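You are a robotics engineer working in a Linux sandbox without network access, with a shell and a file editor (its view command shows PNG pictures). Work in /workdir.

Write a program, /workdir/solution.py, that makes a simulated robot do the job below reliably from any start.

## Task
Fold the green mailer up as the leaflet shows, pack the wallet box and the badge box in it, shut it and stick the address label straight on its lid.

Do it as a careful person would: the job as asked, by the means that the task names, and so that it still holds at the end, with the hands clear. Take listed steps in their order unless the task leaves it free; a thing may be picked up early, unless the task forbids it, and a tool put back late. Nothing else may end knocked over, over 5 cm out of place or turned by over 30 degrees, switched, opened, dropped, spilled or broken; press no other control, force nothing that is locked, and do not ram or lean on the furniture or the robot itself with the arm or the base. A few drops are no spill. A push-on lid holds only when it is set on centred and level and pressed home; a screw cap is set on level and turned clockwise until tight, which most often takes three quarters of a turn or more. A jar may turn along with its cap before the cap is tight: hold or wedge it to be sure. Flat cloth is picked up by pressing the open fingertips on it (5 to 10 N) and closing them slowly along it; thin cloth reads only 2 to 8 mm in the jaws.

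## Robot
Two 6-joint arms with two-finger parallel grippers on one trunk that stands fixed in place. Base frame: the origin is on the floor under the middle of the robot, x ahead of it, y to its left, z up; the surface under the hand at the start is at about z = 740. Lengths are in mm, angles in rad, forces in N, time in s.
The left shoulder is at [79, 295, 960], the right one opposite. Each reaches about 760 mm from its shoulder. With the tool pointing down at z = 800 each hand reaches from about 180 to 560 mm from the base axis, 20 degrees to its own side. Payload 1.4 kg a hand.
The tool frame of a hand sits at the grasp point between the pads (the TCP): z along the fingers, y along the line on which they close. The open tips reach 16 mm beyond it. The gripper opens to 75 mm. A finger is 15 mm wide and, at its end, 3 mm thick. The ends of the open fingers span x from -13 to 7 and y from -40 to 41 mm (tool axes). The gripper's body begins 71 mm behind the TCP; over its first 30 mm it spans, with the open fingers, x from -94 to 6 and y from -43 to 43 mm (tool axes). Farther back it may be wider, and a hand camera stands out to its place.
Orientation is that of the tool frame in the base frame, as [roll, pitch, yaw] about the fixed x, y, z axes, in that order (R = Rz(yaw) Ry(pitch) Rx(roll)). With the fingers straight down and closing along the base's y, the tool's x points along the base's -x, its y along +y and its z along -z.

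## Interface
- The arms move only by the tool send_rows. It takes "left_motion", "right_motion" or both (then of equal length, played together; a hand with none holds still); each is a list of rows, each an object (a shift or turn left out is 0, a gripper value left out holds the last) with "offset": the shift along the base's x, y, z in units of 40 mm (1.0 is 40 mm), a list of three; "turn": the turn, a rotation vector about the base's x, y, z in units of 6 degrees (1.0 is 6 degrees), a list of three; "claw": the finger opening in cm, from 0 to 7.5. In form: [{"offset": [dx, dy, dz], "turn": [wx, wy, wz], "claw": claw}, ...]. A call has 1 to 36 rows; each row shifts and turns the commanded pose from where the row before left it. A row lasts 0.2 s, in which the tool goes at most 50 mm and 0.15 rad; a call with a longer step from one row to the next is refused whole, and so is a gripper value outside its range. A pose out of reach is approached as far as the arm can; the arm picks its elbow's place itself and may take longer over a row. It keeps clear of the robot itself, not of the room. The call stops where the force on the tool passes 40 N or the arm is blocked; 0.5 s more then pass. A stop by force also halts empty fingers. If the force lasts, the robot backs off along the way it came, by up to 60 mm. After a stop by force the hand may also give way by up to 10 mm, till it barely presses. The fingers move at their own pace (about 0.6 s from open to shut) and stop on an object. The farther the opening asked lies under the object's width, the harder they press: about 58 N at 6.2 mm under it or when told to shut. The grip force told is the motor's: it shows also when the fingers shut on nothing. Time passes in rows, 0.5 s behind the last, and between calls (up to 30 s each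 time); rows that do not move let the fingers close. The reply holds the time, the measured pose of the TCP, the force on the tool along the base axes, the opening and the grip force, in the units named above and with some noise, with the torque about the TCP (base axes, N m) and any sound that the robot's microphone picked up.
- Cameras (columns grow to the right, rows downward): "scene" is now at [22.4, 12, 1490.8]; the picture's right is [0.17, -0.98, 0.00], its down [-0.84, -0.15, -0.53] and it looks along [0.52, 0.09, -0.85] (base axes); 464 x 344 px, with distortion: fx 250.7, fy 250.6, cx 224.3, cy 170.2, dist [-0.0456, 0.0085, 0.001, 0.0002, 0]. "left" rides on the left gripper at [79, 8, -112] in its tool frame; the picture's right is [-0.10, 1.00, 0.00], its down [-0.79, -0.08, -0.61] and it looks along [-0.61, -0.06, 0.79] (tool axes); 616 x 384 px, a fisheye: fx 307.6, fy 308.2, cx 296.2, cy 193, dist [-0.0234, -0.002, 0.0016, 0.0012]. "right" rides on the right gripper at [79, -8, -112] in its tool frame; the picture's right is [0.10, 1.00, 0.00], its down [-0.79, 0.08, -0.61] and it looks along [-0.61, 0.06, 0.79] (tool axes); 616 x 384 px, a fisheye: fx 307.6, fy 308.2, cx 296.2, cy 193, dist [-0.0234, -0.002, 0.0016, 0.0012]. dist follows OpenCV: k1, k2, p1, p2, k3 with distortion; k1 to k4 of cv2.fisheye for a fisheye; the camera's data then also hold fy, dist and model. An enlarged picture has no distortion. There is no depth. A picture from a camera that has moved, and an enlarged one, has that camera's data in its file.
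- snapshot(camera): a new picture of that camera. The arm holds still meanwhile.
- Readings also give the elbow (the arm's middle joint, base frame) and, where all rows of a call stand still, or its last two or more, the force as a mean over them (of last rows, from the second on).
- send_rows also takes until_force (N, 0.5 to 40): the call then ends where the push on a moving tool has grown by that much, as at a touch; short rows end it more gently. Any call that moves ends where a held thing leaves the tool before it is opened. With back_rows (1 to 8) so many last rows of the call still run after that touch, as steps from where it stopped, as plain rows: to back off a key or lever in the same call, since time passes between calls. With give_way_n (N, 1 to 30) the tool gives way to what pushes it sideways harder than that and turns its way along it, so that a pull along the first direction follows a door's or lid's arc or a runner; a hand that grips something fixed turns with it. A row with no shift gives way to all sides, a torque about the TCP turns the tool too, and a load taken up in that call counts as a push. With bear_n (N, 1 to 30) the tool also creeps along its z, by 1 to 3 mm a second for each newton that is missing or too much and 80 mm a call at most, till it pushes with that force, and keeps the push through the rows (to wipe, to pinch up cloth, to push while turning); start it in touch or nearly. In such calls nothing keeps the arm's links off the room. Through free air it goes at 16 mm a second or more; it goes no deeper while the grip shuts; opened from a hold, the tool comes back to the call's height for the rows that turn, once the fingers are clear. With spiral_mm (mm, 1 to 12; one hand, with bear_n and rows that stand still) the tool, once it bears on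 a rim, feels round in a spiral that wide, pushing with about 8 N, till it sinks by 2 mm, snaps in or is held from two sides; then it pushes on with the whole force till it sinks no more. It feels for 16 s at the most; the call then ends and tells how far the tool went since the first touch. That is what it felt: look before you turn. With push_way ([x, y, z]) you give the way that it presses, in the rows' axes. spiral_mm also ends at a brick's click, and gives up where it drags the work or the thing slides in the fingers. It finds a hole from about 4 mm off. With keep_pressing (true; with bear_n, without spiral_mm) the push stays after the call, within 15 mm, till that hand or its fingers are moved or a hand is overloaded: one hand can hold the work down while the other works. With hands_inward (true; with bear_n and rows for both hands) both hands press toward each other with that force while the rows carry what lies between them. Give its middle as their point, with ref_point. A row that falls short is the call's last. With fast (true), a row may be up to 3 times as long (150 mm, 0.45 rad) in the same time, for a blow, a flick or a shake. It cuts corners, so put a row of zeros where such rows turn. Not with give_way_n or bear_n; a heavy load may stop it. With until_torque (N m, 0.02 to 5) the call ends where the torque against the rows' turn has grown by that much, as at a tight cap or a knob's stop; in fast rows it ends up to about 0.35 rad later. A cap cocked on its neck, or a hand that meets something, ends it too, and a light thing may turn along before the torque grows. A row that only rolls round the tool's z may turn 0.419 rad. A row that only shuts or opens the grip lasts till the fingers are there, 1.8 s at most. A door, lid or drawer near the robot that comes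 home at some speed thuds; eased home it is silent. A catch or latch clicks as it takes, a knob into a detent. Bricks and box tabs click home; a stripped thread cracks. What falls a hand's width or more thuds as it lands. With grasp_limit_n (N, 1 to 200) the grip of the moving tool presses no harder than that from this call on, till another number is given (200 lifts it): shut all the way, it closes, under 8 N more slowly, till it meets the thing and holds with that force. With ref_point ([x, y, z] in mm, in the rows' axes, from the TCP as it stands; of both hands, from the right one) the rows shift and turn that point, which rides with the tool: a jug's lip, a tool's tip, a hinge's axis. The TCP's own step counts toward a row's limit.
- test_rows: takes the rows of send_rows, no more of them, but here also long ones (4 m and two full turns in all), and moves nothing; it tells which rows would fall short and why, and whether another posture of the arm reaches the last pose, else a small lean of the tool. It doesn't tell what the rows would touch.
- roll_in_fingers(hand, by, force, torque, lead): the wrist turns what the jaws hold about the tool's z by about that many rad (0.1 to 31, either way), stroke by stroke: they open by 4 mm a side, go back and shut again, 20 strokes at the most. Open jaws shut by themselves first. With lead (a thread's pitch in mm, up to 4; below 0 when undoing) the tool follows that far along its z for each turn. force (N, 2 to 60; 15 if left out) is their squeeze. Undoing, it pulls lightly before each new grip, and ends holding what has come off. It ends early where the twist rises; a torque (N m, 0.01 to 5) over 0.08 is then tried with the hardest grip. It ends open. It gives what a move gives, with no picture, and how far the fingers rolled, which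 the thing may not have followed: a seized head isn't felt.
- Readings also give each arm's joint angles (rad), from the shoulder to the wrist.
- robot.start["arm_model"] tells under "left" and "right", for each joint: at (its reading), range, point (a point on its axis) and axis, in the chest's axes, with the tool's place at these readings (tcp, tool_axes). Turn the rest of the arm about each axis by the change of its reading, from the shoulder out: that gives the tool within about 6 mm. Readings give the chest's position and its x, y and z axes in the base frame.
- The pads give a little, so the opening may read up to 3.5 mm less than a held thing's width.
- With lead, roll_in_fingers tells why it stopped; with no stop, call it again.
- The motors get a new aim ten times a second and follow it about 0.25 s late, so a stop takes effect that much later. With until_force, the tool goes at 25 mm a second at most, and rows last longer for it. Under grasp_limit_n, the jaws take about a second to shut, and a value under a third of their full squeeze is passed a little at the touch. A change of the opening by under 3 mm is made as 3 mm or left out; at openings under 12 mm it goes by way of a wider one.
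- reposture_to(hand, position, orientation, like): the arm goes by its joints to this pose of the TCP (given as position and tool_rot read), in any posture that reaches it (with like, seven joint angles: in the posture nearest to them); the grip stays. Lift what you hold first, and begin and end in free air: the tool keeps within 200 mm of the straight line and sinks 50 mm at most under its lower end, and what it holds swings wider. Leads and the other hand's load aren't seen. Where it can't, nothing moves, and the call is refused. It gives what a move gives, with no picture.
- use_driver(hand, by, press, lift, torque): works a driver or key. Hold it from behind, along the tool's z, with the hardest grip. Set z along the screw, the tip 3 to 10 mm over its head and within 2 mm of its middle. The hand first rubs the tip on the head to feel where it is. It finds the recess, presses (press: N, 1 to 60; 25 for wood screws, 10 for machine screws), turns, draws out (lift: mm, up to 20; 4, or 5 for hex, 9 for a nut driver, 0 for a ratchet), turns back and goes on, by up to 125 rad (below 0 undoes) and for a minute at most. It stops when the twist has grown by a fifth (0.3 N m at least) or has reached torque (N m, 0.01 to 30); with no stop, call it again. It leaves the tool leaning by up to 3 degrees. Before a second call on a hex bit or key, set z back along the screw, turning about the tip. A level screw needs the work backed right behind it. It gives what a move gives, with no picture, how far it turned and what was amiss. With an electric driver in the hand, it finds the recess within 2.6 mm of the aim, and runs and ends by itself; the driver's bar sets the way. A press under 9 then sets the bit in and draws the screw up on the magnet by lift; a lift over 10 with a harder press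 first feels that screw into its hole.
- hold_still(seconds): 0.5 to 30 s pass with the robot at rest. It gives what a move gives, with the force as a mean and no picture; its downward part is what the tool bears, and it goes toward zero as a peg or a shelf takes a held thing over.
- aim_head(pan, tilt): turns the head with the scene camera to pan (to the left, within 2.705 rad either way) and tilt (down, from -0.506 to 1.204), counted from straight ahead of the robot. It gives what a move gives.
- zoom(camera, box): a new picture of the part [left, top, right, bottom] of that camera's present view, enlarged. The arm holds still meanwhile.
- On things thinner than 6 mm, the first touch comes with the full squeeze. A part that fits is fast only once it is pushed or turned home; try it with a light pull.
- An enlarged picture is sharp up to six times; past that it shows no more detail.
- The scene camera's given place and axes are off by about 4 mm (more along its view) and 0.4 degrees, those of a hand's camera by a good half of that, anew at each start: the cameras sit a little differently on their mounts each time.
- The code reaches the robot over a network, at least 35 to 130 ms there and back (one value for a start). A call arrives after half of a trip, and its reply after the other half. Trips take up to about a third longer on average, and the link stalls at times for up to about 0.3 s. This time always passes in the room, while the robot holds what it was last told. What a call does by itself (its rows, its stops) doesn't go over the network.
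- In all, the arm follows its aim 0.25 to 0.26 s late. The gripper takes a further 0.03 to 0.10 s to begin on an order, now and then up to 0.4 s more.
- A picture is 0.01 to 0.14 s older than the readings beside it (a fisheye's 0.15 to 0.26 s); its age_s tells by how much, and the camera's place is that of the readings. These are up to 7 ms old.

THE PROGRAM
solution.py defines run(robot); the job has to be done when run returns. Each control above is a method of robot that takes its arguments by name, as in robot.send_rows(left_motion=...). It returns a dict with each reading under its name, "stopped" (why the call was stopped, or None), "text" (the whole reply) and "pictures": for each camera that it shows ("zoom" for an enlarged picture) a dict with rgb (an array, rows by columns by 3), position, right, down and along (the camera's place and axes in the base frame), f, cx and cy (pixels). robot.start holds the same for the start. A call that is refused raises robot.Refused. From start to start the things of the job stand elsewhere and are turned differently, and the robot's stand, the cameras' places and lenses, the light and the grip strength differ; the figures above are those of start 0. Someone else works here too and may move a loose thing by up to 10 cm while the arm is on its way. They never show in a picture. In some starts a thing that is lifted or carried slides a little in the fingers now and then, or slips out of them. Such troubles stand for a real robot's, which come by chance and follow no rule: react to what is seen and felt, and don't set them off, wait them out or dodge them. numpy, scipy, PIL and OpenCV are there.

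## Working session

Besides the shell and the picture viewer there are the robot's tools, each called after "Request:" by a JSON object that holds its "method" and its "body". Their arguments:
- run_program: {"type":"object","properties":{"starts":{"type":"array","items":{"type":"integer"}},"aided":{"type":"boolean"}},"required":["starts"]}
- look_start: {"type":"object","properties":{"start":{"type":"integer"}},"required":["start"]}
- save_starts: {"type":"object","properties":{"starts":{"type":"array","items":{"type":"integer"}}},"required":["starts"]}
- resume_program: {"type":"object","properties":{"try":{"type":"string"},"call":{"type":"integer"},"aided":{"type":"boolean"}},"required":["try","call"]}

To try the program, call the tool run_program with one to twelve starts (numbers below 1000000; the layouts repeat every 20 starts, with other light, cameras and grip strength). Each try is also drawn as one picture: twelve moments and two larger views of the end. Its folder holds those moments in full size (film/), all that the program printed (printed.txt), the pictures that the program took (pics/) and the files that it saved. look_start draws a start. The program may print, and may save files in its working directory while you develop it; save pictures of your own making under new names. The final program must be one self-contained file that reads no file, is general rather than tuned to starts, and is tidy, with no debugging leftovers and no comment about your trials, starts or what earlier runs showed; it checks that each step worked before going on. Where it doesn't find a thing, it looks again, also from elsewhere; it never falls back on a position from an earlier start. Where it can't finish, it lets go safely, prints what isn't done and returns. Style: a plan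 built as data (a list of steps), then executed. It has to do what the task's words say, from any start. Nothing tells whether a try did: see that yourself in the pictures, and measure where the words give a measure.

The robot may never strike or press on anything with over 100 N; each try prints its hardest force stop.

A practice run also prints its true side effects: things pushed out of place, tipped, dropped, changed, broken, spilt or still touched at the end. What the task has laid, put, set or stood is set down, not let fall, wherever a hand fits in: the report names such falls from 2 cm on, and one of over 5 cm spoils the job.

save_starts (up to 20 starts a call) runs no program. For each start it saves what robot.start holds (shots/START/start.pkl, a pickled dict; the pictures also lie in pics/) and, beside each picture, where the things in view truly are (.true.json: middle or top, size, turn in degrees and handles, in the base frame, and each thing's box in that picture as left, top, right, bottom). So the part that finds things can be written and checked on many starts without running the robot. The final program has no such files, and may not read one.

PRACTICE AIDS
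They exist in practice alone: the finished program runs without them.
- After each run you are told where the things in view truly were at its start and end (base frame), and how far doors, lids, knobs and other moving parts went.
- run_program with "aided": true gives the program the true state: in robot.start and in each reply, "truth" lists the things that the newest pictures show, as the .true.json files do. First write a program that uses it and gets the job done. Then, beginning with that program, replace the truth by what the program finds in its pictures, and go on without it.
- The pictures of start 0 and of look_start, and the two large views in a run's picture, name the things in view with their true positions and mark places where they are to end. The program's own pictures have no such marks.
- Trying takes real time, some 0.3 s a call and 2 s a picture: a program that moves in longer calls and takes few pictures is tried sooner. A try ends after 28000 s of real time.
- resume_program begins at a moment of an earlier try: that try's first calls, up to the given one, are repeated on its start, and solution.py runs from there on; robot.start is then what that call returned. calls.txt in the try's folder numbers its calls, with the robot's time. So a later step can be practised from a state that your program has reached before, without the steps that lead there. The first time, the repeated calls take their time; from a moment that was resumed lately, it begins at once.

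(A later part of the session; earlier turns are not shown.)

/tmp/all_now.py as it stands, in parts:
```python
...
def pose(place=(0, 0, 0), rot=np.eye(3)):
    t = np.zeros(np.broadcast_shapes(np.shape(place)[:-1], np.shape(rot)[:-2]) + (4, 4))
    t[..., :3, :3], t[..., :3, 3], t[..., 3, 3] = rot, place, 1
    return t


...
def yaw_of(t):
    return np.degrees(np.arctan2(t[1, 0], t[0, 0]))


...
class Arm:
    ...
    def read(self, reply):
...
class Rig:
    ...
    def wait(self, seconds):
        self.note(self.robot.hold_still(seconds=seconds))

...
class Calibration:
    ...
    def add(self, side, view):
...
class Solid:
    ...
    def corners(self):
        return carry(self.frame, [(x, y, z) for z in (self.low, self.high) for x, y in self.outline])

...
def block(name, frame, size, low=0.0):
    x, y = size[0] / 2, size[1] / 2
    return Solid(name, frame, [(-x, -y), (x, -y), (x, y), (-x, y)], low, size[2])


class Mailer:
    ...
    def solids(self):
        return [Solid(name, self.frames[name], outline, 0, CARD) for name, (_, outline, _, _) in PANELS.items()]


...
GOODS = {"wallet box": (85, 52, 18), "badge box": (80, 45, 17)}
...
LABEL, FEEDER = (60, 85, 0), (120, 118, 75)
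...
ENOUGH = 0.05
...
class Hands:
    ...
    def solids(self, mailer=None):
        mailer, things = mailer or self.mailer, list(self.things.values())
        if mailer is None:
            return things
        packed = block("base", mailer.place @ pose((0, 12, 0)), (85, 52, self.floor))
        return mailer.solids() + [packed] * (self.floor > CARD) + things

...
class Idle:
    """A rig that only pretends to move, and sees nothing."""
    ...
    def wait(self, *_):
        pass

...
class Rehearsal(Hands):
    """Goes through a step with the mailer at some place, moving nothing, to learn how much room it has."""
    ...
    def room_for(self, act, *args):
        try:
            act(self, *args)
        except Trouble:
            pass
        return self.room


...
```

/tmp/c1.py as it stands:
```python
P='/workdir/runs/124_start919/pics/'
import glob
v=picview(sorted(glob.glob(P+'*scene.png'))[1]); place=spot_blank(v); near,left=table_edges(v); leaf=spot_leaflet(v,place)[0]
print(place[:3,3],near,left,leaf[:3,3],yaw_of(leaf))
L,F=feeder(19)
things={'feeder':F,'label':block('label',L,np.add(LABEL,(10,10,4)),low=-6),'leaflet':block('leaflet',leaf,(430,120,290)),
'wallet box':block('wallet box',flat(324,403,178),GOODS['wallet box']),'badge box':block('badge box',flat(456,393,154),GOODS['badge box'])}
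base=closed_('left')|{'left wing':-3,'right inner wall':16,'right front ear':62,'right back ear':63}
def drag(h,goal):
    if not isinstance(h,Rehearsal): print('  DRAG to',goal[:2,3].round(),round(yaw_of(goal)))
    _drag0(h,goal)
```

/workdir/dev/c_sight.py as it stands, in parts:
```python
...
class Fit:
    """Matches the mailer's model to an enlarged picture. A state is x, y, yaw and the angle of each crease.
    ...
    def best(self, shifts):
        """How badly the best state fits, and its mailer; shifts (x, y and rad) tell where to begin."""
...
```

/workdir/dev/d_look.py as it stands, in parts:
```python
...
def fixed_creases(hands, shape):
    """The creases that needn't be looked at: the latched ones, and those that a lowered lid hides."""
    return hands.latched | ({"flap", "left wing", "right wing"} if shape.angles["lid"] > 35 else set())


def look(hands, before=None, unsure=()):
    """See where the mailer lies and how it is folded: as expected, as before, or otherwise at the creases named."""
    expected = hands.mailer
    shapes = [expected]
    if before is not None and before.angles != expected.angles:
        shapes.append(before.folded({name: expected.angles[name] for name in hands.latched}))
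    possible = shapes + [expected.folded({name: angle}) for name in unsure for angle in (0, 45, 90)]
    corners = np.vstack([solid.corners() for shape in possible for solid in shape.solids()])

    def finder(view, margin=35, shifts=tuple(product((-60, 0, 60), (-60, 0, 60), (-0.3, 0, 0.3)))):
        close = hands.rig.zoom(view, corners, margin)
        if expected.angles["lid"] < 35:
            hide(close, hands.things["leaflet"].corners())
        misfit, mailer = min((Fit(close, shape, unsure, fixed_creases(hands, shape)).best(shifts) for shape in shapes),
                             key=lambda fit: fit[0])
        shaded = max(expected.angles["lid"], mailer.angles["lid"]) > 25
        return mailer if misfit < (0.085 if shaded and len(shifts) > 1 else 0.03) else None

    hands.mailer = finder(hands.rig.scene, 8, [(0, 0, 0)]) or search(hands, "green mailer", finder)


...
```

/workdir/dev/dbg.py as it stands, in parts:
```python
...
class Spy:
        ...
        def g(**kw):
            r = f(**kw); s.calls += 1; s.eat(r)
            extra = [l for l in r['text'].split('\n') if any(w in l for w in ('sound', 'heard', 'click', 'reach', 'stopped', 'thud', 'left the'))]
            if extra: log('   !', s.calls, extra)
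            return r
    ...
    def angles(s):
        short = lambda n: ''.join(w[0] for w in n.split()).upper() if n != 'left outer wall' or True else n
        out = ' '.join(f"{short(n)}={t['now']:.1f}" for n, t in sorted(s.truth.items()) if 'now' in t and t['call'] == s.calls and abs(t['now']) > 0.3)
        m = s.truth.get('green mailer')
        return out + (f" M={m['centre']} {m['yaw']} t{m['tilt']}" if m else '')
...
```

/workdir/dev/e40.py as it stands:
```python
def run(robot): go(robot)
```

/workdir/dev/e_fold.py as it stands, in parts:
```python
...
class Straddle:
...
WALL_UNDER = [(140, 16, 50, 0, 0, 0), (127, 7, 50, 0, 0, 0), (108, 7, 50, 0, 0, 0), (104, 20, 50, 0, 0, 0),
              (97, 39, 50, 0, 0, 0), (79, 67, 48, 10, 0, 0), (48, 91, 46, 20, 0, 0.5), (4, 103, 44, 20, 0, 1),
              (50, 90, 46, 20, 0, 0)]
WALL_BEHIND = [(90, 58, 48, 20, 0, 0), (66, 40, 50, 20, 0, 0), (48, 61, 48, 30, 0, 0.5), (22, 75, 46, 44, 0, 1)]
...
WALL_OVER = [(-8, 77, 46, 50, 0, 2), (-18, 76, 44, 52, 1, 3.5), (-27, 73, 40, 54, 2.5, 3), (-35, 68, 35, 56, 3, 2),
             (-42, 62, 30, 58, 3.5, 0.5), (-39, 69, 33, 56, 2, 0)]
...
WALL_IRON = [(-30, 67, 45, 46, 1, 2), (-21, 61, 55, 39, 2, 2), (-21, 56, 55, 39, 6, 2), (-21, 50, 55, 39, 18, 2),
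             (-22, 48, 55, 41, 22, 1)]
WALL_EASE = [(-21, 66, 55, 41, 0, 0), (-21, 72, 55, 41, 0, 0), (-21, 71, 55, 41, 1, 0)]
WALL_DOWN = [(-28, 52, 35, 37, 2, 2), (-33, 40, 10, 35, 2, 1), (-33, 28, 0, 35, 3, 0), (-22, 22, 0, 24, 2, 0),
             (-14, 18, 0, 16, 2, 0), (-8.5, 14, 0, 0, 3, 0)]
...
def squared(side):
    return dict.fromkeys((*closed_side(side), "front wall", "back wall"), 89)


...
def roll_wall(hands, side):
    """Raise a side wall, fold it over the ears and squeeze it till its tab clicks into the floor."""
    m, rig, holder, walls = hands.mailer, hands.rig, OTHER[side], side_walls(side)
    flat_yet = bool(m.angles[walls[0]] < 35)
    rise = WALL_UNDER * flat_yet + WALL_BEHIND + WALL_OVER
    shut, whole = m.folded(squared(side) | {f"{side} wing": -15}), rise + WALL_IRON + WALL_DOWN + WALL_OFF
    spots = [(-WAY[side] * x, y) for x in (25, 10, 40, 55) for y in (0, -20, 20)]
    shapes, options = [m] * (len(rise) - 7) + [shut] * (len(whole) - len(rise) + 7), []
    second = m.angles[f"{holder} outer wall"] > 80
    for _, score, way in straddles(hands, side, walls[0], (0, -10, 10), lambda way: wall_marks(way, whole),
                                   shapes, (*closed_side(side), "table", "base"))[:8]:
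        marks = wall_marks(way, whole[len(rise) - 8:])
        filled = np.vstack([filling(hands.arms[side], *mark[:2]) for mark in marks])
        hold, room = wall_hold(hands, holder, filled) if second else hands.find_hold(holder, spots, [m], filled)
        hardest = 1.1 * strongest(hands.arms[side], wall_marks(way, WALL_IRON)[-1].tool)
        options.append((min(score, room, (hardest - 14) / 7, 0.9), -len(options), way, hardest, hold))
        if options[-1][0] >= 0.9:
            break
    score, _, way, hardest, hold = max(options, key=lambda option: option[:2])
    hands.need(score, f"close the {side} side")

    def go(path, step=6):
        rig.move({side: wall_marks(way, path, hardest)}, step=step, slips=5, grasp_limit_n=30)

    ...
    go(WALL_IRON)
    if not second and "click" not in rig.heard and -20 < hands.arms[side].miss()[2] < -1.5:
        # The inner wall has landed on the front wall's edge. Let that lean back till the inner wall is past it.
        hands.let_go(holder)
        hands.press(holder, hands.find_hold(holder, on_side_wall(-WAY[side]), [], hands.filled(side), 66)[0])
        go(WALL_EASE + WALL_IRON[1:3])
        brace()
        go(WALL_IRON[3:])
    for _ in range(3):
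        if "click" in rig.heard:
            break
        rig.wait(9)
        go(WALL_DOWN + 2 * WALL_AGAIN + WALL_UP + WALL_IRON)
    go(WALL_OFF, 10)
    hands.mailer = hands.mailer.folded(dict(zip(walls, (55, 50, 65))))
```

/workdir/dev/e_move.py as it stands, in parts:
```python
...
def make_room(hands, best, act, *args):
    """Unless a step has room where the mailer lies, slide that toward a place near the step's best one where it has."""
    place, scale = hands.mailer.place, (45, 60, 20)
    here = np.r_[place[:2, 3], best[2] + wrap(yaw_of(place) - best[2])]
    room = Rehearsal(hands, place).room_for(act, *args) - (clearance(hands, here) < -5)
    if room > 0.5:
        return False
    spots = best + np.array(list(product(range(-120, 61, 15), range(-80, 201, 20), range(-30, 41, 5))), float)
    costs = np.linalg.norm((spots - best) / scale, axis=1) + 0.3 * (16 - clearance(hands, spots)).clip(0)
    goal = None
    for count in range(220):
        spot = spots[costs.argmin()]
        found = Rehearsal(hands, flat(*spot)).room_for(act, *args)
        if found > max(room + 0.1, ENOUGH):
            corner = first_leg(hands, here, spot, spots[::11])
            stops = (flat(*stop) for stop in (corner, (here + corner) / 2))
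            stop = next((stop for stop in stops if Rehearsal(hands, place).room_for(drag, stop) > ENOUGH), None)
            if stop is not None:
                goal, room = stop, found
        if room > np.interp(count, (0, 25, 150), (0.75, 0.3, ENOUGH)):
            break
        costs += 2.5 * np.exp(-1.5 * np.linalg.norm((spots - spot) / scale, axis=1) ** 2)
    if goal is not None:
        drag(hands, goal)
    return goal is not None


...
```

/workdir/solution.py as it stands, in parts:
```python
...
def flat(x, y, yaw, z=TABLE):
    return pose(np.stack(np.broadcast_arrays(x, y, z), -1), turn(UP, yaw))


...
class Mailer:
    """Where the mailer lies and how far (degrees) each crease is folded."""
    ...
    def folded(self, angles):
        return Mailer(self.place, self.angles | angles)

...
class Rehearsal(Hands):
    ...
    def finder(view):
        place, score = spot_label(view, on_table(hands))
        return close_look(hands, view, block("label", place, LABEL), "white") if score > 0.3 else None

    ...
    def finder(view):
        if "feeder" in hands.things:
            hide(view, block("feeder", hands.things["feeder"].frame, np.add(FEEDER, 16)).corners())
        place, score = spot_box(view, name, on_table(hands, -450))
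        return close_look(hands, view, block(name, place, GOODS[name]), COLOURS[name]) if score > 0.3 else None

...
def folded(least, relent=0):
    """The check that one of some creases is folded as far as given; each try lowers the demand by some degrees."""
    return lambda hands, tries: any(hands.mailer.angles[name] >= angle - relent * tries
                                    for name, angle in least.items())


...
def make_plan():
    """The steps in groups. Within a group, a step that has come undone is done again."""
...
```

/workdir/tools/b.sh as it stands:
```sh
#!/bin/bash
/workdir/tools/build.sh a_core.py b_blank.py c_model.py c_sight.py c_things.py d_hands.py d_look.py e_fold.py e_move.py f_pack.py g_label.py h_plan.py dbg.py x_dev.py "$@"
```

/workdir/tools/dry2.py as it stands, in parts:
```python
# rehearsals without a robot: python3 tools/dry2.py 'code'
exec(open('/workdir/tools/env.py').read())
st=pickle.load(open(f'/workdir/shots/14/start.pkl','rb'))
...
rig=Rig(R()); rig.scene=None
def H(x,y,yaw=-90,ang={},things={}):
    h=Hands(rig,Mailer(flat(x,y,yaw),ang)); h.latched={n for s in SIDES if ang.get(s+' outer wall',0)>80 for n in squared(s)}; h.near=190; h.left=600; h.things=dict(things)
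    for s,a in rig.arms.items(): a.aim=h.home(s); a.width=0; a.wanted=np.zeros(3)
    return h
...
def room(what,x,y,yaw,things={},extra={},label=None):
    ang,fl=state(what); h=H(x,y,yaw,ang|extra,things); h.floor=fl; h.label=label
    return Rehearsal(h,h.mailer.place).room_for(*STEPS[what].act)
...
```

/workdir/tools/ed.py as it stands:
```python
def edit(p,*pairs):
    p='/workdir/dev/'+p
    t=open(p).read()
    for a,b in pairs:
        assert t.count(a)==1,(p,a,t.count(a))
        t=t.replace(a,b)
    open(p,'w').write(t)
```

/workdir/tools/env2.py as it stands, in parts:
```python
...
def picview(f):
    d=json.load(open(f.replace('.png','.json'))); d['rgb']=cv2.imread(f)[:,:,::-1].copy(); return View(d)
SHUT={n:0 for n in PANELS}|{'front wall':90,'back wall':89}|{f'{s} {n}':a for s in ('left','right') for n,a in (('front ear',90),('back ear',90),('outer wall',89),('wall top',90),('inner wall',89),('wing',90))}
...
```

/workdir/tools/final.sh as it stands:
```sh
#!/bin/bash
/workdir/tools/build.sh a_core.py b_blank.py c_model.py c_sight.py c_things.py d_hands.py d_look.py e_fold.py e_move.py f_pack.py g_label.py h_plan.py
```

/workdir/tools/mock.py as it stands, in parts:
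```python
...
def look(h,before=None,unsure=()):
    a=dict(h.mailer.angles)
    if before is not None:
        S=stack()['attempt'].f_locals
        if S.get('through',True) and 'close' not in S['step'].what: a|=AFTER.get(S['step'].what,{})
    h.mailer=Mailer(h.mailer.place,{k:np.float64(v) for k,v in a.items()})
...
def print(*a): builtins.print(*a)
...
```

```bash
cd /workdir; python3 - <<'E'
import sys; sys.path.insert(0,'/workdir/tools')
from ed import edit
edit('e_move.py',
("""float)
    costs = np.linalg.norm((spots - best)""","""float)
    spots = spots[np.linalg.norm((spots - here) / scale, axis=1) > 0.4]
    costs = np.linalg.norm((spots - best)"""),
("""np.interp(count, (0, 25, 150), (0.75, 0.3, ENOUGH)):
            break
        costs += 2.5 * np.exp(-1.5 * np.linalg.norm((spots - spot) / scale, axis=1) ** 2)
""","""np.interp(count, (0, 25, 120, 200), (0.75, 0.3, 0.2, ENOUGH)):
            break
        # Once the likely places have failed, search more closely around those that nearly have room.
        near = np.exp(-1.5 * np.linalg.norm((spots - spot) / scale, axis=1) ** 2)
        costs += 2.5 * near - (count > 25) * np.clip(1 + 4 * found, 0, 2) * near**0.3
"""))
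edit('d_look.py',
("""    corners = np.vstack([solid.corners() for shape in possible for solid in shape.solids()])
""","""    corners = np.vstack([solid.corners() for shape in possible for solid in shape.solids()])
    # The misfit that is put up with grows with each further look, and faster once the tray casts deep shade inside.
    fits, leeway = [], 0.055 if "right outer wall" in hands.latched else 0.01
"""),
("""        misfit, mailer = min((Fit(close, shape, unsure, fixed_creases(hands, shape)).best(shifts) for shape in shapes),
                             key=lambda fit: fit[0])
        shaded = max(expected.angles["lid"], mailer.angles["lid"]) > 25
        return mailer if misfit < (0.085 if shaded and len(shifts) > 1 else 0.03) else None
""","""        fits.extend(Fit(close, shape, unsure, fixed_creases(hands, shape)).best(shifts) for shape in shapes)
        misfit, mailer = min(fits, key=lambda fit: fit[0])
        return mailer if misfit < min(0.03 + leeway * (len(fits) / len(shapes) - 1), 0.11) else None
"""))
edit('e_fold.py',
("""WALL_EASE = [""","""# Where the inner wall has folded instead of the top, the pad drags the ridge between the two inward.
WALL_RIDGE = [(-14, 72, 57, 44, 0, 0), (-14, 68, 57, 44, 0, 1), (-14, 59, 57, 44, 6, 3), (-16, 56, 57, 44, 16, 9),
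              (-19, 52, 57, 44, 21, 12), (-19, 52, 57, 44, 21, 12), (-21, 54, 55, 41, 4, 2), (-21, 64, 55, 41, 0, 2)]
WALL_EASE = ["""),
("""    rise = WALL_UNDER * flat_yet + WALL_BEHIND + WALL_OVER
""","""    second = m.angles[f"{holder} outer wall"] > 80
    # The farther the inner wall is bent, the weaker is its crease, and the nearer to that it has to be pushed.
    lower = np.interp(m.angles[walls[2]], (11, 19), (0, 4)) * (flat_yet and not second)
    rise = WALL_UNDER * flat_yet + [(x, z - lower, *rest) for x, z, *rest in WALL_BEHIND + WALL_OVER]
"""),
("""    second = m.angles[f"{holder} outer wall"] > 80
    for _, score""","""    for _, score"""),
("""    for _ in range(3):
        if "click" in rig.heard:
            break
        rig.wait(9)
        go(WALL_DOWN""","""    for stroke in range(3):
        if "click" not in rig.heard and (stroke or not flat_yet):
            go(WALL_RIDGE + WALL_IRON[1:])
        if "click" in rig.heard:
            break
        rig.wait(9)
        go(WALL_DOWN"""))
E
tools/b.sh e40.py; cat > /tmp/c2.py <<'E'
_drag0=drag
exec(open('/tmp/c1.py').read())
import os
rng=np.random.default_rng(int(os.environ['S']))
def drag(h,goal):
    if not isinstance(h,Rehearsal): h.goal=goal
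    _drag0(h,goal)
for pl in ((440,30,-113),(359,215,-51),(410,10,-90)):
    th={k:block(k,pose((*rng.normal(0,5,2),0))@v.frame,(0,0,0)) for k,v in things.items()}
    for k,v in things.items():
        o=copy.copy(v); d=pose((*rng.normal(0,5,2),0))
        th[k]=block(k,d@v.frame,{'feeder':np.add(FEEDER,(14,14,0)),'label':np.add(LABEL,(10,10,4)),'leaflet':(430,120,290)}.get(k,GOODS.get(k)),low=-6*(k=='label'))
    h=H(*pl,base,th); h.near=near; h.left=left; h.rig=Idle(rig); h.arms=h.rig.arms; h.goal=None
    t=time.time(); make_room(h,(410,10,-90),close_side,'right'); g=h.goal
    print(pl,g is not None and (g[:2,3].round(),round(yaw_of(g)),Rehearsal(h,g).room_for(close_side,'right')),round(time.time()-t))
E
(S=1 timeout 120 python3 tools/dry2.py "$(cat /tmp/c2.py)" > /tmp/o1 2>&1) & (S=2 timeout 120 python3 tools/dry2.py "$(cat /tmp/c2.py)" > /tmp/o2 2>&1); wait; cat /tmp/o1 /tmp/o2
```

```text
<string>:32: RuntimeWarning: invalid value encountered in divide
[264.  66. 740.] 188.0 506.0 [664. -94. 740.] -93.0
(440, 30, -113) (array([350., 170.]), -65, np.float64(0.3680858007657015)) 30
(359, 215, -51) (array([365., 150.]), -60, np.float64(0.2986978980782573)) 11
(410, 10, -90) (array([395., 150.]), -65, np.float64(0.4342268547632361)) 9
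<string>:32: RuntimeWarning: invalid value encountered in divide
[264.  66. 740.] 188.0 506.0 [664. -94. 740.] -93.0
(440, 30, -113) (array([380., 150.]), -65, np.float64(0.46473761698013355)) 19
(359, 215, -51) (array([395., 150.]), -70, np.float64(0.3122620224932748)) 30
(410, 10, -90) (array([395., 170.]), -65, np.float64(0.30329033972233127)) 10
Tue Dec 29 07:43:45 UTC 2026
```

```bash
cd /workdir; sed -n '/^class Rig/,$p' dev/a_core.py | sed -n '1,175p'
```

```text
class Rig:
    """Moves the arms along true poses and takes pictures."""

    def __init__(self, robot):
        self.robot = robot
        self.arms = {side: Arm(robot.start, side) for side in SIDES}
        self.heard = ""
        self.head_error, self.pan = np.eye(4), None

    def note(self, reply):
        for arm in self.arms.values():
            if arm.side + "_position" in reply:
                arm.read(reply)
        self.heard += "".join(line for line in reply["text"].lower().splitlines() if "click" in line)
        return reply

    def orders_for(self, paths, step):
        """For each row of some paths: each arm's command and opening with what it aims at, and the mark headed for."""
        orders, heading_for = {side: [] for side in paths}, []
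        for index, marks in enumerate(zip(*paths.values())):
            legs = [(self.arms[side], mark) for side, mark in zip(paths, marks)]
            shifts = [gap(arm.aim @ pose(TIP), mark.tool @ pose(TIP)) for arm, mark in legs]
            count = max(max(np.linalg.norm(d[:3]) / step, np.linalg.norm(d[3:]) / min(0.11, step / 150), mark.rows)
                        for d, (_, mark) in zip(shifts, legs))
            shares = np.linspace(0, 1, int(np.ceil(count)) + 1)[1:]
            heading_for += [index] * len(shares)
            for d, (arm, mark) in zip(shifts, legs):
                tip, force, claw = arm.aim @ pose(TIP), arm.wanted, arm.claw
                for share in shares:
                    command = arm.order(nudged(tip, d * share) @ pose(-TIP), force + (mark.force - force) * share)
                    if mark.claw is not None:
                        arm.claw = claw + (mark.claw - claw) * (share if mark.gradual else 1)
                    orders[arm.side].append((command, None if mark.claw is None else arm.claw,
                                             arm.aim, arm.aim_q, arm.wanted))
        return orders, heading_for

    def move(self, paths, step=30.0, slips=0, **options):
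        """Take each named hand through its marks, at most step mm a row; the hands reach their marks together.

        A call ends where something slides out of the jaws; so many slips are part of the move, which then goes on.
        It also goes on after rows that fall short by little."""
        paths = {side: [mark if isinstance(mark, Mark) else Mark(mark) for mark in path]
                 for side, path in paths.items()}
        for side, path in paths.items():
            if self.arms[side].solve(np.array([mark.tool for mark in path]))[1].min() < -0.25:
                raise Trouble(f"the {side} hand can't reach that far")
        (orders, heading_for), sent = self.orders_for(paths, step), 0
        while sent < len(heading_for):
            motions = {}
            for arm in (self.arms[side] for side in paths):
                arm.trail = [arm.command]
                motions[arm.side + "_motion"] = [arm.row(*order[:2]) for order in orders[arm.side][sent:sent + 36]]
            reply = self.note(self.robot.send_rows(**motions, **options))
            if reply["stopped"]:
                holds = {side: Mark(arm.aim, force=arm.wanted, rows=4) for side, arm in self.arms.items()}
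                for arm in self.arms.values():
                    arm.command, arm.adrift = arm.reading, True
                    arm.read(reply)
                    arm.restart()
                slip = re.search(r"row (\d+).*left the tool", reply["stopped"])
                if not (slip and slips):
                    self.give_up(paths, reply["stopped"])
                rest = {side: path[heading_for[sent + int(slip[1]) - 1]:] for side, path in paths.items()}
                waiting = {side: [hold] * len(next(iter(rest.values()))) for side, hold in holds.items()}
                return self.move(waiting | rest, step, slips - 1, **options)
            short = re.search(r"(left|right) hand out of reach.*?row (\d+).*short by ([\d.]+) mm and ([\d.]+) rad",
                              reply["text"])
            sent += int(short[2]) if short else 36
            if short:
                lack = np.array([float(short[3]), np.degrees(float(short[4]))])
                for side in paths:
                    self.arms[side].fall_short(int(short[2]), lack * (side == short[1]))
                    self.arms[side].read(reply)
                if lack @ (1, 2) > 22 + 2 * np.linalg.norm(self.arms[short[1]].wanted):
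                    for arm in (self.arms[side] for side in paths):
                        arm.aim, arm.aim_q, arm.wanted = orders[arm.side][sent - 1][2:]
                    self.give_up(paths, "cut short, with the " + short[0])

    def give_up(self, sides, why):
        """End a move that can't go on, and mark the postures so that another try takes others."""
        for side in sides:
            self.arms[side].shunned.append(self.arms[side].q)
        raise Trouble("a move was " + why)

    def follow(self, paths, step=9.0, every_way=False, most=4, **options):
        """Push through marks against a load, up to most N harder or softer than they say as a hand trails or leads."""
        more = {side: np.zeros(3) for side in paths}
        for marks in zip(*paths.values()):
            ways = [np.asarray(mark.force) / (np.linalg.norm(mark.force) + 1e-9) for mark in marks]
            heeded = [np.eye(3) if every_way else np.outer(way, way) for way in ways]
            for _ in range(most):
                self.move({side: [mark._replace(force=mark.force + heed @ more[side])]
                           for side, mark, heed in zip(paths, marks, heeded)}, step, **options)
                trails = [heed @ self.arms[side].miss() for side, heed in zip(paths, heeded)]
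                for side, heed, trail in zip(paths, heeded, trails):
                    more[side] = heed @ more[side] + 0.13 * trail
                    more[side] /= max(1, np.linalg.norm(more[side]) / most)
                if max(np.linalg.norm(trail) if every_way else trail @ way for trail, way in zip(trails, ways)) < 4:
                    break

    def anchor(self, side):
        """In free air: a stop leaves the commanded pose unknown, so name one."""
        arm = self.arms[side]
        try:
            reply = self.robot.reposture_to(
                hand=side, position=arm.reading[:3, 3].tolist(), like=arm.posture,
                orientation=Rotation.from_matrix(arm.reading[:3, :3]).as_euler("xyz").tolist())
        except self.robot.Refused:
            return
        arm.command, arm.adrift = arm.reading, False
        self.note(reply)
        arm.restart()

    def wait(self, seconds):
        self.note(self.robot.hold_still(seconds=seconds))

    def settle(self, side, within=1.2, tries=3):
        """In free air: bring the fingertips closer to their aim."""
        arm = self.arms[side]
        for _ in range(tries):
            if np.linalg.norm(arm.miss()) < within:
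                break
            short = arm.aim_q - arm.true_joints(arm.q, arm.slack, arm.errors)
            turn_back = (np.abs(short) > np.radians(0.12)) & (short * arm.way <= 0)
            arm.way[turn_back] = np.sign(short[turn_back]) * 0.8
            arm.load = np.where(turn_back, 0, arm.load + short * (short * arm.way > 0))
            self.move({side: [arm.aim]})

    def aim_head(self, pan):
        if pan != self.pan:
            self.note(self.robot.aim_head(pan=pan, tilt=1.05))
            self.pan = pan

    def look(self, camera):
        view = View(self.note(self.robot.snapshot(camera=camera))["pictures"][camera])
        view.camera, view.told = camera, view.pose
        if camera == "scene":
            view.pose, self.scene = view.pose @ self.head_error, view
        else:
            view.pose = self.arms[camera].tool() @ self.arms[camera].lens()
        return view

    def zoom(self, view, points, margin=6):
        """An enlarged picture of the part of a view that holds the points."""
        at, size = view.project(points), np.array(view.rgb.shape[1::-1], float)
        low, high = at.min(0) - margin, at.max(0) + margin
        half = size * np.clip(((high - low) / size).max(), 1 / 6, 1) / 2
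        middle = np.clip((low + high) / 2, half, size - half)
        reply = self.robot.zoom(camera=view.camera, box=np.r_[middle - half, middle + half].tolist())
        close = View(reply["pictures"]["zoom"])
        close.pose = view.pose @ inv(view.told) @ close.pose
        return close
```

```bash
cd /workdir; python3 - <<'E'
import sys; sys.path.insert(0,'/workdir/tools')
from ed import edit
edit('e_fold.py',
("""WALL_RIDGE = [(-14, 72, 57, 44, 0, 0), (-14, 68, 57, 44, 0, 1), (-14, 59, 57, 44, 6, 3), (-16, 56, 57, 44, 16, 9),
              (-19, 52, 57, 44, 21, 12), (-19, 52, 57, 44, 21, 12), (-21, 54, 55, 41, 4, 2), (-21, 64, 55, 41, 0, 2)]
""","""WALL_RIDGE = [(-21, 60, 55, 39, 0, 2), (-15, 66, 55, 30, 0, 2), (-15, 58, 55, 30, 8, 3), (-17, 55, 55, 42, 17, 9),
              (-19, 52, 55, 46, 20, 12)]
"""),
("""            go(WALL_RIDGE + WALL_IRON[1:])
""","""            go(WALL_RIDGE)
            rig.wait(6)
            go(WALL_IRON[-1:])
"""))
E
tools/b.sh e40.py; cd /tmp; (timeout 200 python3 /workdir/tools/mock.py 19 3 0.0 2>&1 | tail -4) & (cd /workdir; sed -i 's/for pl in .*/import warnings; warnings.simplefilter("error")\nfor pl in ((410,10,-90),):/' /tmp/c2.py;  S=1 timeout 120 python3 tools/dry2.py "$(cat /tmp/c2.py)" 2>&1 | tail -14; sed -n 30,33p solution.py;  cat > /tmp/t3.py <<'E'
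exec(open('/workdir/tools/env2.py').read())
P='/workdir/runs/124_start912/pics/'
class Rg:
    scene=None; pan=0; q=['539','541','544']
    def zoom(s,*a): f=s.q.pop(0); print('zoom',f); return picview(P+f+'_zoom.png')
class Hh: pass
h=Hh(); h.rig=Rg(); h.latched=set(squared('left'))|set(squared('right')); h.things={'leaflet':block('leaflet',flat(800,0,-90),(430,120,290))}
before=Mailer(flat(419,21,-89),SHUT|{'lid':4,'flap':71,'left wing':94,'right wing':0}); h.mailer=before.folded({'right wing':90})
def search(h,n,finder):
    while True:
        r=finder(None)
        if r: return r
look(h,before,('right wing','lid')); print(h.mailer.place[:2,3],{k:round(float(h.mailer.angles[k])) for k in ('lid','flap','left wing','right wing')})
E
python3 /tmp/t3.py); wait
```

```text
[264.  66. 740.] 188.0 506.0 [664. -94. 740.] -93.0
Traceback (most recent call last):
  File "/workdir/tools/dry2.py", line 77, in <module>
    exec(sys.argv[1])
    ~~~~^^^^^^^^^^^^^
  File "<string>", line 10, in <module>
  File "<string>", line 714, in block
  File "<string>", line 696, in __init__
  File "<string>", line 32, in unit
RuntimeWarning: invalid value encountered in divide
Exception ignored in: <_io.FileIO name='log.txt' mode='wb' closefd=True>
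ResourceWarning: unclosed file <_io.TextIOWrapper name='log.txt' mode='w' encoding='UTF-8'>
def unit(v):
    v = np.asarray(v, float)
    return v / np.linalg.norm(v, axis=-1, keepdims=True)

zoom 539
zoom 541
[417.37351086  20.57058869] {'lid': 1, 'flap': 73, 'left wing': 94, 'right wing': 96}
== 468 smooth the label down t0 cpu263
  DRAG to [410.  10.] -90
== 499 press the lid home t0 cpu266
DONE
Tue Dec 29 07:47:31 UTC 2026
```

```bash
cd /workdir; tools/final.sh; python3 -c "
exec(open('solution.py').read()); print('ok', len(make_plan()))"; awk 'length>120' solution.py | wc -l; python3 -m pyflakes solution.py 2>&1 | head; cp solution.py tools/clean_v3.py; cp -r dev dev_bak_ctx25b; diff tools/clean_v2.py solution.py | wc -l
```

```text
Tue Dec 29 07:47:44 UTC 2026
ok 11
0
python3.13: No module named pyflakes
45
```

Request:
{"method": "run_program", "body": {"starts": [1019,1009,1001,1000,1002,1003,1004,1005,1007,1010,1011,1012]}}

```text
start 1019: the program ran to its end; ended at 2531 s after 700 calls; force stops 0; side effects: none; picture: runs/125_start1019/film.png
truly, at the start (base frame, mm): green mailer middle [259.0, 60.0, 741.0], turned -118.0 degrees; wallet box middle [283.0, 255.0, 751.0], turned -180.0 degrees; green mailer inside top [263.0, 59.0, 743.0], turned -118.0 degrees; badge box middle [442.0, 365.0, 748.0], turned 154.0 degrees; address label middle [399.0, -271.0, 815.0], turned -119.0 degrees; green mailer right back ear middle [282.0, -67.0, 741.0], turned to 0.0 degrees (shut 90.0, open 0.0); green mailer right outer wall middle [207.0, -40.0, 741.0], turned to 0.0 degrees (shut 90.0, open 0.0); green mailer right wall top middle [191.0, -69.0, 741.0], turned to 0.0 degrees (shut 90.0, open 0.0); green mailer back wall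 middle [331.0, 23.0, 741.0], turned to -0.0 degrees (shut 90.0, open 0.0); green mailer right lid wing middle [358.0, -97.0, 741.0], turned to 0.0 degrees (shut 90.0, open 0.0); green mailer right inner wall middle [177.0, -97.0, 741.0], turned to 0.0 degrees (shut 90.0, open 0.0); green mailer lid middle [401.0, -14.0, 741.0], turned to -0.0 degrees (shut 90.0, open 0.0); green mailer right front ear middle [141.0, 7.0, 742.0], turned to -0.0 degrees (shut 90.0, open 0.0); green mailer front wall middle [188.0, 98.0, 742.0], turned to 0.0 degrees (shut 90.0, open 0.0); green mailer left back ear middle [377.0, 114.0, 742.0], turned to 0.0 degrees (shut 90.0, open 0.0); green mailer tuck flap middle [468.0, -50.0, 741.0], turned to -0.0 degrees (shut 90.0, open 0.0)
truly, at the end (base frame, mm): address label middle [426.0, -4.0, 800.0], turned -94.0 degrees; label feeder middle [435.0, -289.0, 777.0], turned -121.0 degrees; green mailer left wall top middle [430.0, 98.0, 800.0], turned to 93.5 degrees (shut 90.0, open 0.0); hanger bar middle [375.0, -796.0, 746.0], turned 180.0 degrees; green mailer left outer wall middle [430.0, 101.0, 771.0], turned to 89.5 degrees (shut 90.0, open 0.0); green mailer left inner wall middle [430.0, 94.0, 771.0], turned to 85.8 degrees (shut 90.0, open 0.0); green mailer left lid wing middle [431.0, 89.0, 777.0], turned to 92.7 degrees (shut 90.0, open 0.0)
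truly, parts that move: green mailer right back ear turns from 90 (shut) to 0 (open) degrees: 0 at the start, -5.7 to 145.5 on the way, 89.5 at the end; green mailer right outer wall turns from 90 (shut) to 0 (open) degrees: 0 at the start, -3.1 to 90.4 on the way, 89.6 at the end; green mailer right wall top turns from 90 (shut) to 0 (open) degrees: 0 at the start, -0.3 to 99.1 on the way, 94.2 at the end; green mailer back wall turns from 90 (shut) to 0 (open) degrees: -0 at the start, -0 to 92.8 on the way, 91.2 at the end; green mailer right lid wing turns from 90 (shut) to 0 (open) degrees: 0 at the start, -1.5 to 164.2 on the way, 96.6 at the end; green mailer right inner wall turns from 90 (shut) to 0 (open) degrees: 0 at the start, -0.9 to 99 on the way, 85.1 at the end; green mailer lid turns from 90 (shut) to 0 (open) degrees: -0 at the start, -4.8 to 91.5 on the way, 91.4 at the end; green mailer right front ear turns from 90 (shut) to 0 (open) degrees: -0 at the start, -19.7 to 138.4 on the way, 89.4 at the end
Trying to crease the front wall: the fingertip doesn't find the edge of the card.
Trying to crease the right inner wall: the fingertip doesn't find the edge of the card.
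Trying to fold the left wing: a move was stopped in row 12 (right hand): the arm was blocked (hand on something outside); the commanded pose is now the measured one.
The mailer is packed, shut and labelled.

start 1009: the program ran to its end; ended at 2414 s after 694 calls; force stops 0; side effects: none; picture: runs/125_start1009/film.png
truly, at the start (base frame, mm): green mailer middle [286.0, 32.0, 742.0], turned -118.0 degrees; wallet box middle [440.0, 195.0, 751.0], turned -117.0 degrees; green mailer inside top [290.0, 31.0, 743.0], turned -118.0 degrees; badge box middle [556.0, 253.0, 748.0], turned -90.0 degrees; address label middle [446.0, -307.0, 815.0], turned -52.0 degrees; green mailer right back ear middle [308.0, -95.0, 741.0], turned to 0.0 degrees (shut 90.0, open 0.0); green mailer left inner wall middle [371.0, 189.0, 742.0], turned to -0.0 degrees (shut 90.0, open 0.0); green mailer left wall top middle [356.0, 161.0, 742.0], turned to -0.0 degrees (shut 90.0, open 0.0); green mailer left outer wall middle [340.0, 132.0, 742.0], turned to 0.0 degrees (shut 90.0, open 0.0); green mailer right lid wing middle [384.0, -126.0, 742.0], turned to 0.0 degrees (shut 90.0, open 0.0); green mailer right outer wall middle [233.0, -67.0, 742.0], turned to -0.0 degrees (shut 90.0, open 0.0); green mailer right wall top middle [217.0, -96.0, 742.0], turned to -0.0 degrees (shut 90.0, open 0.0); green mailer left front ear middle [265.0, 160.0, 742.0], turned to -0.0 degrees (shut 90.0, open 0.0); green mailer right inner wall middle [202.0, -124.0, 742.0], turned to -0.0 degrees (shut 90.0, open 0.0); green mailer back wall middle [358.0, -6.0, 741.0], turned to 0.0 degrees (shut 90.0, open 0.0); green mailer left back ear middle [405.0, 85.0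, 741.0], turned to 0.0 degrees (shut 90.0, open 0.0)
truly, at the end (base frame, mm): address label middle [413.0, -13.0, 800.0], turned -91.0 degrees; label feeder middle [478.0, -282.0, 777.0], turned -52.0 degrees; hanger bar middle [375.0, -746.0, 746.0], turned 180.0 degrees; green mailer left wall top middle [419.0, 90.0, 800.0], turned to 94.1 degrees (shut 90.0, open 0.0); green mailer left outer wall middle [419.0, 93.0, 771.0], turned to 89.6 degrees (shut 90.0, open 0.0); green mailer left inner wall middle [419.0, 86.0, 771.0], turned to 85.2 degrees (shut 90.0, open 0.0); green mailer left lid wing middle [420.0, 80.0, 777.0], turned to 94.3 degrees (shut 90.0, open 0.0)
truly, parts that move: green mailer right back ear turns from 90 (shut) to 0 (open) degrees: 0 at the start, -4 to 142.4 on the way, 89.5 at the end; green mailer left inner wall turns from 90 (shut) to 0 (open) degrees: -0 at the start, -0.9 to 98.4 on the way, 85.2 at the end; green mailer left wall top turns from 90 (shut) to 0 (open) degrees: -0 at the start, -0.4 to 98.3 on the way, 94.1 at the end; green mailer left outer wall turns from 90 (shut) to 0 (open) degrees: 0 at the start, -0.5 to 90.3 on the way, 89.6 at the end; green mailer right lid wing turns from 90 (shut) to 0 (open) degrees: 0 at the start, -0.8 to 158.5 on the way, 94 at the end; green mailer right outer wall turns from 90 (shut) to 0 (open) degrees: -0 at the start, -2.3 to 90.4 on the way, 89.5 at the end; green mailer right wall top turns from 90 (shut) to 0 (open) degrees: -0 at the start, -0.8 to 98.4 on the way, 87.6 at the end; green mailer left front ear turns from 90 (shut) to 0 (open) degrees: -0 at the start, -14.3 to 131.9 on the way, 89.4 at the end
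The mailer is packed, shut and labelled.

start 1001: the program ran to its end; ended at 2480 s after 652 calls; force stops 1, the hardest at 40 N; side effects: none; picture: runs/125_start1001/film.png
truly, at the start (base frame, mm): green mailer middle [314.0, 115.0, 741.0], turned -77.0 degrees; wallet box middle [412.0, 325.0, 749.0], turned 123.0 degrees; green mailer inside top [318.0, 116.0, 743.0], turned -77.0 degrees; badge box middle [558.0, 371.0, 748.0], turned -84.0 degrees; address label middle [452.0, -255.0, 815.0], turned -61.0 degrees; green mailer right front ear middle [261.0, -3.0, 741.0], turned to -0.0 degrees (shut 90.0, open 0.0); green mailer right outer wall middle [340.0, 5.0, 741.0], turned to -0.0 degrees (shut 90.0, open 0.0); green mailer right wall top middle [348.0, -27.0, 741.0], turned to -0.0 degrees (shut 90.0, open 0.0); green mailer right inner wall middle [356.0, -58.0, 741.0], turned to -0.0 degrees (shut 90.0, open 0.0); green mailer left inner wall middle [273.0, 288.0, 741.0], turned to -0.0 degrees (shut 90.0, open 0.0); green mailer left wall top middle [280.0, 257.0, 741.0], turned to -0.0 degrees (shut 90.0, open 0.0); green mailer front wall middle [236.0, 97.0, 741.0], turned to 0.0 degrees (shut 90.0, open 0.0); green mailer left back ear middle [368.0, 233.0, 741.0], turned to 0.0 degrees (shut 90.0, open 0.0); green mailer left outer wall middle [288.0, 225.0, 741.0], turned to -0.0 degrees (shut 90.0, open 0.0); green mailer left lid wing middle [449.0, 244.0, 741.0], turned to 0.0 degrees (shut 90.0, open 0.0); green mailer right back ear middle [415.0, 34.0, 741.0], turned to 0.0 degrees (shut 90.0, open 0.0)
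truly, at the end (base frame, mm): address label middle [418.0, -24.0, 800.0], turned -93.0 degrees; hanger bar middle [375.0, -696.0, 746.0], turned 180.0 degrees; label feeder middle [487.0, -235.0, 777.0], turned -61.0 degrees; green mailer left wall top middle [437.0, 76.0, 800.0], turned to 94.1 degrees (shut 90.0, open 0.0); green mailer right wall top middle [415.0, -83.0, 800.0], turned to 94.1 degrees (shut 90.0, open 0.0)
truly, parts that move: green mailer right front ear turns from 90 (shut) to 0 (open) degrees: -0 at the start, -29.1 to 151 on the way, 89.4 at the end; green mailer right outer wall turns from 90 (shut) to 0 (open) degrees: -0 at the start, -0.1 to 90.4 on the way, 89.6 at the end; green mailer right wall top turns from 90 (shut) to 0 (open) degrees: -0 at the start, -0.3 to 98.9 on the way, 94.1 at the end; green mailer right inner wall turns from 90 (shut) to 0 (open) degrees: -0 at the start, -1 to 98.9 on the way, 85.1 at the end; green mailer left inner wall turns from 90 (shut) to 0 (open) degrees: -0 at the start, -1 to 108.4 on the way, 85.2 at the end; green mailer left wall top turns from 90 (shut) to 0 (open) degrees: -0 at the start, -0.4 to 94.9 on the way, 94.1 at the end; green mailer front wall turns from 90 (shut) to 0 (open) degrees: 0 at the start, 0 to 140.7 on the way, 89.2 at the end; green mailer left back ear turns from 90 (shut) to 0 (open) degrees: 0 at the start, -1 to 129.9 on the way, 89.5 at the end
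Trying to close the left side: a move was stopped in row 20 (left hand): the force on the tool passed its limit at 40 N (the readings are from after the stop); the commanded pose is now the measured one.
The mailer is packed, shut and labelled.

start 1000: the program ran to its end; ended at 2376 s after 662 calls; force stops 0; side effects: none; picture: runs/125_start1000/film.png
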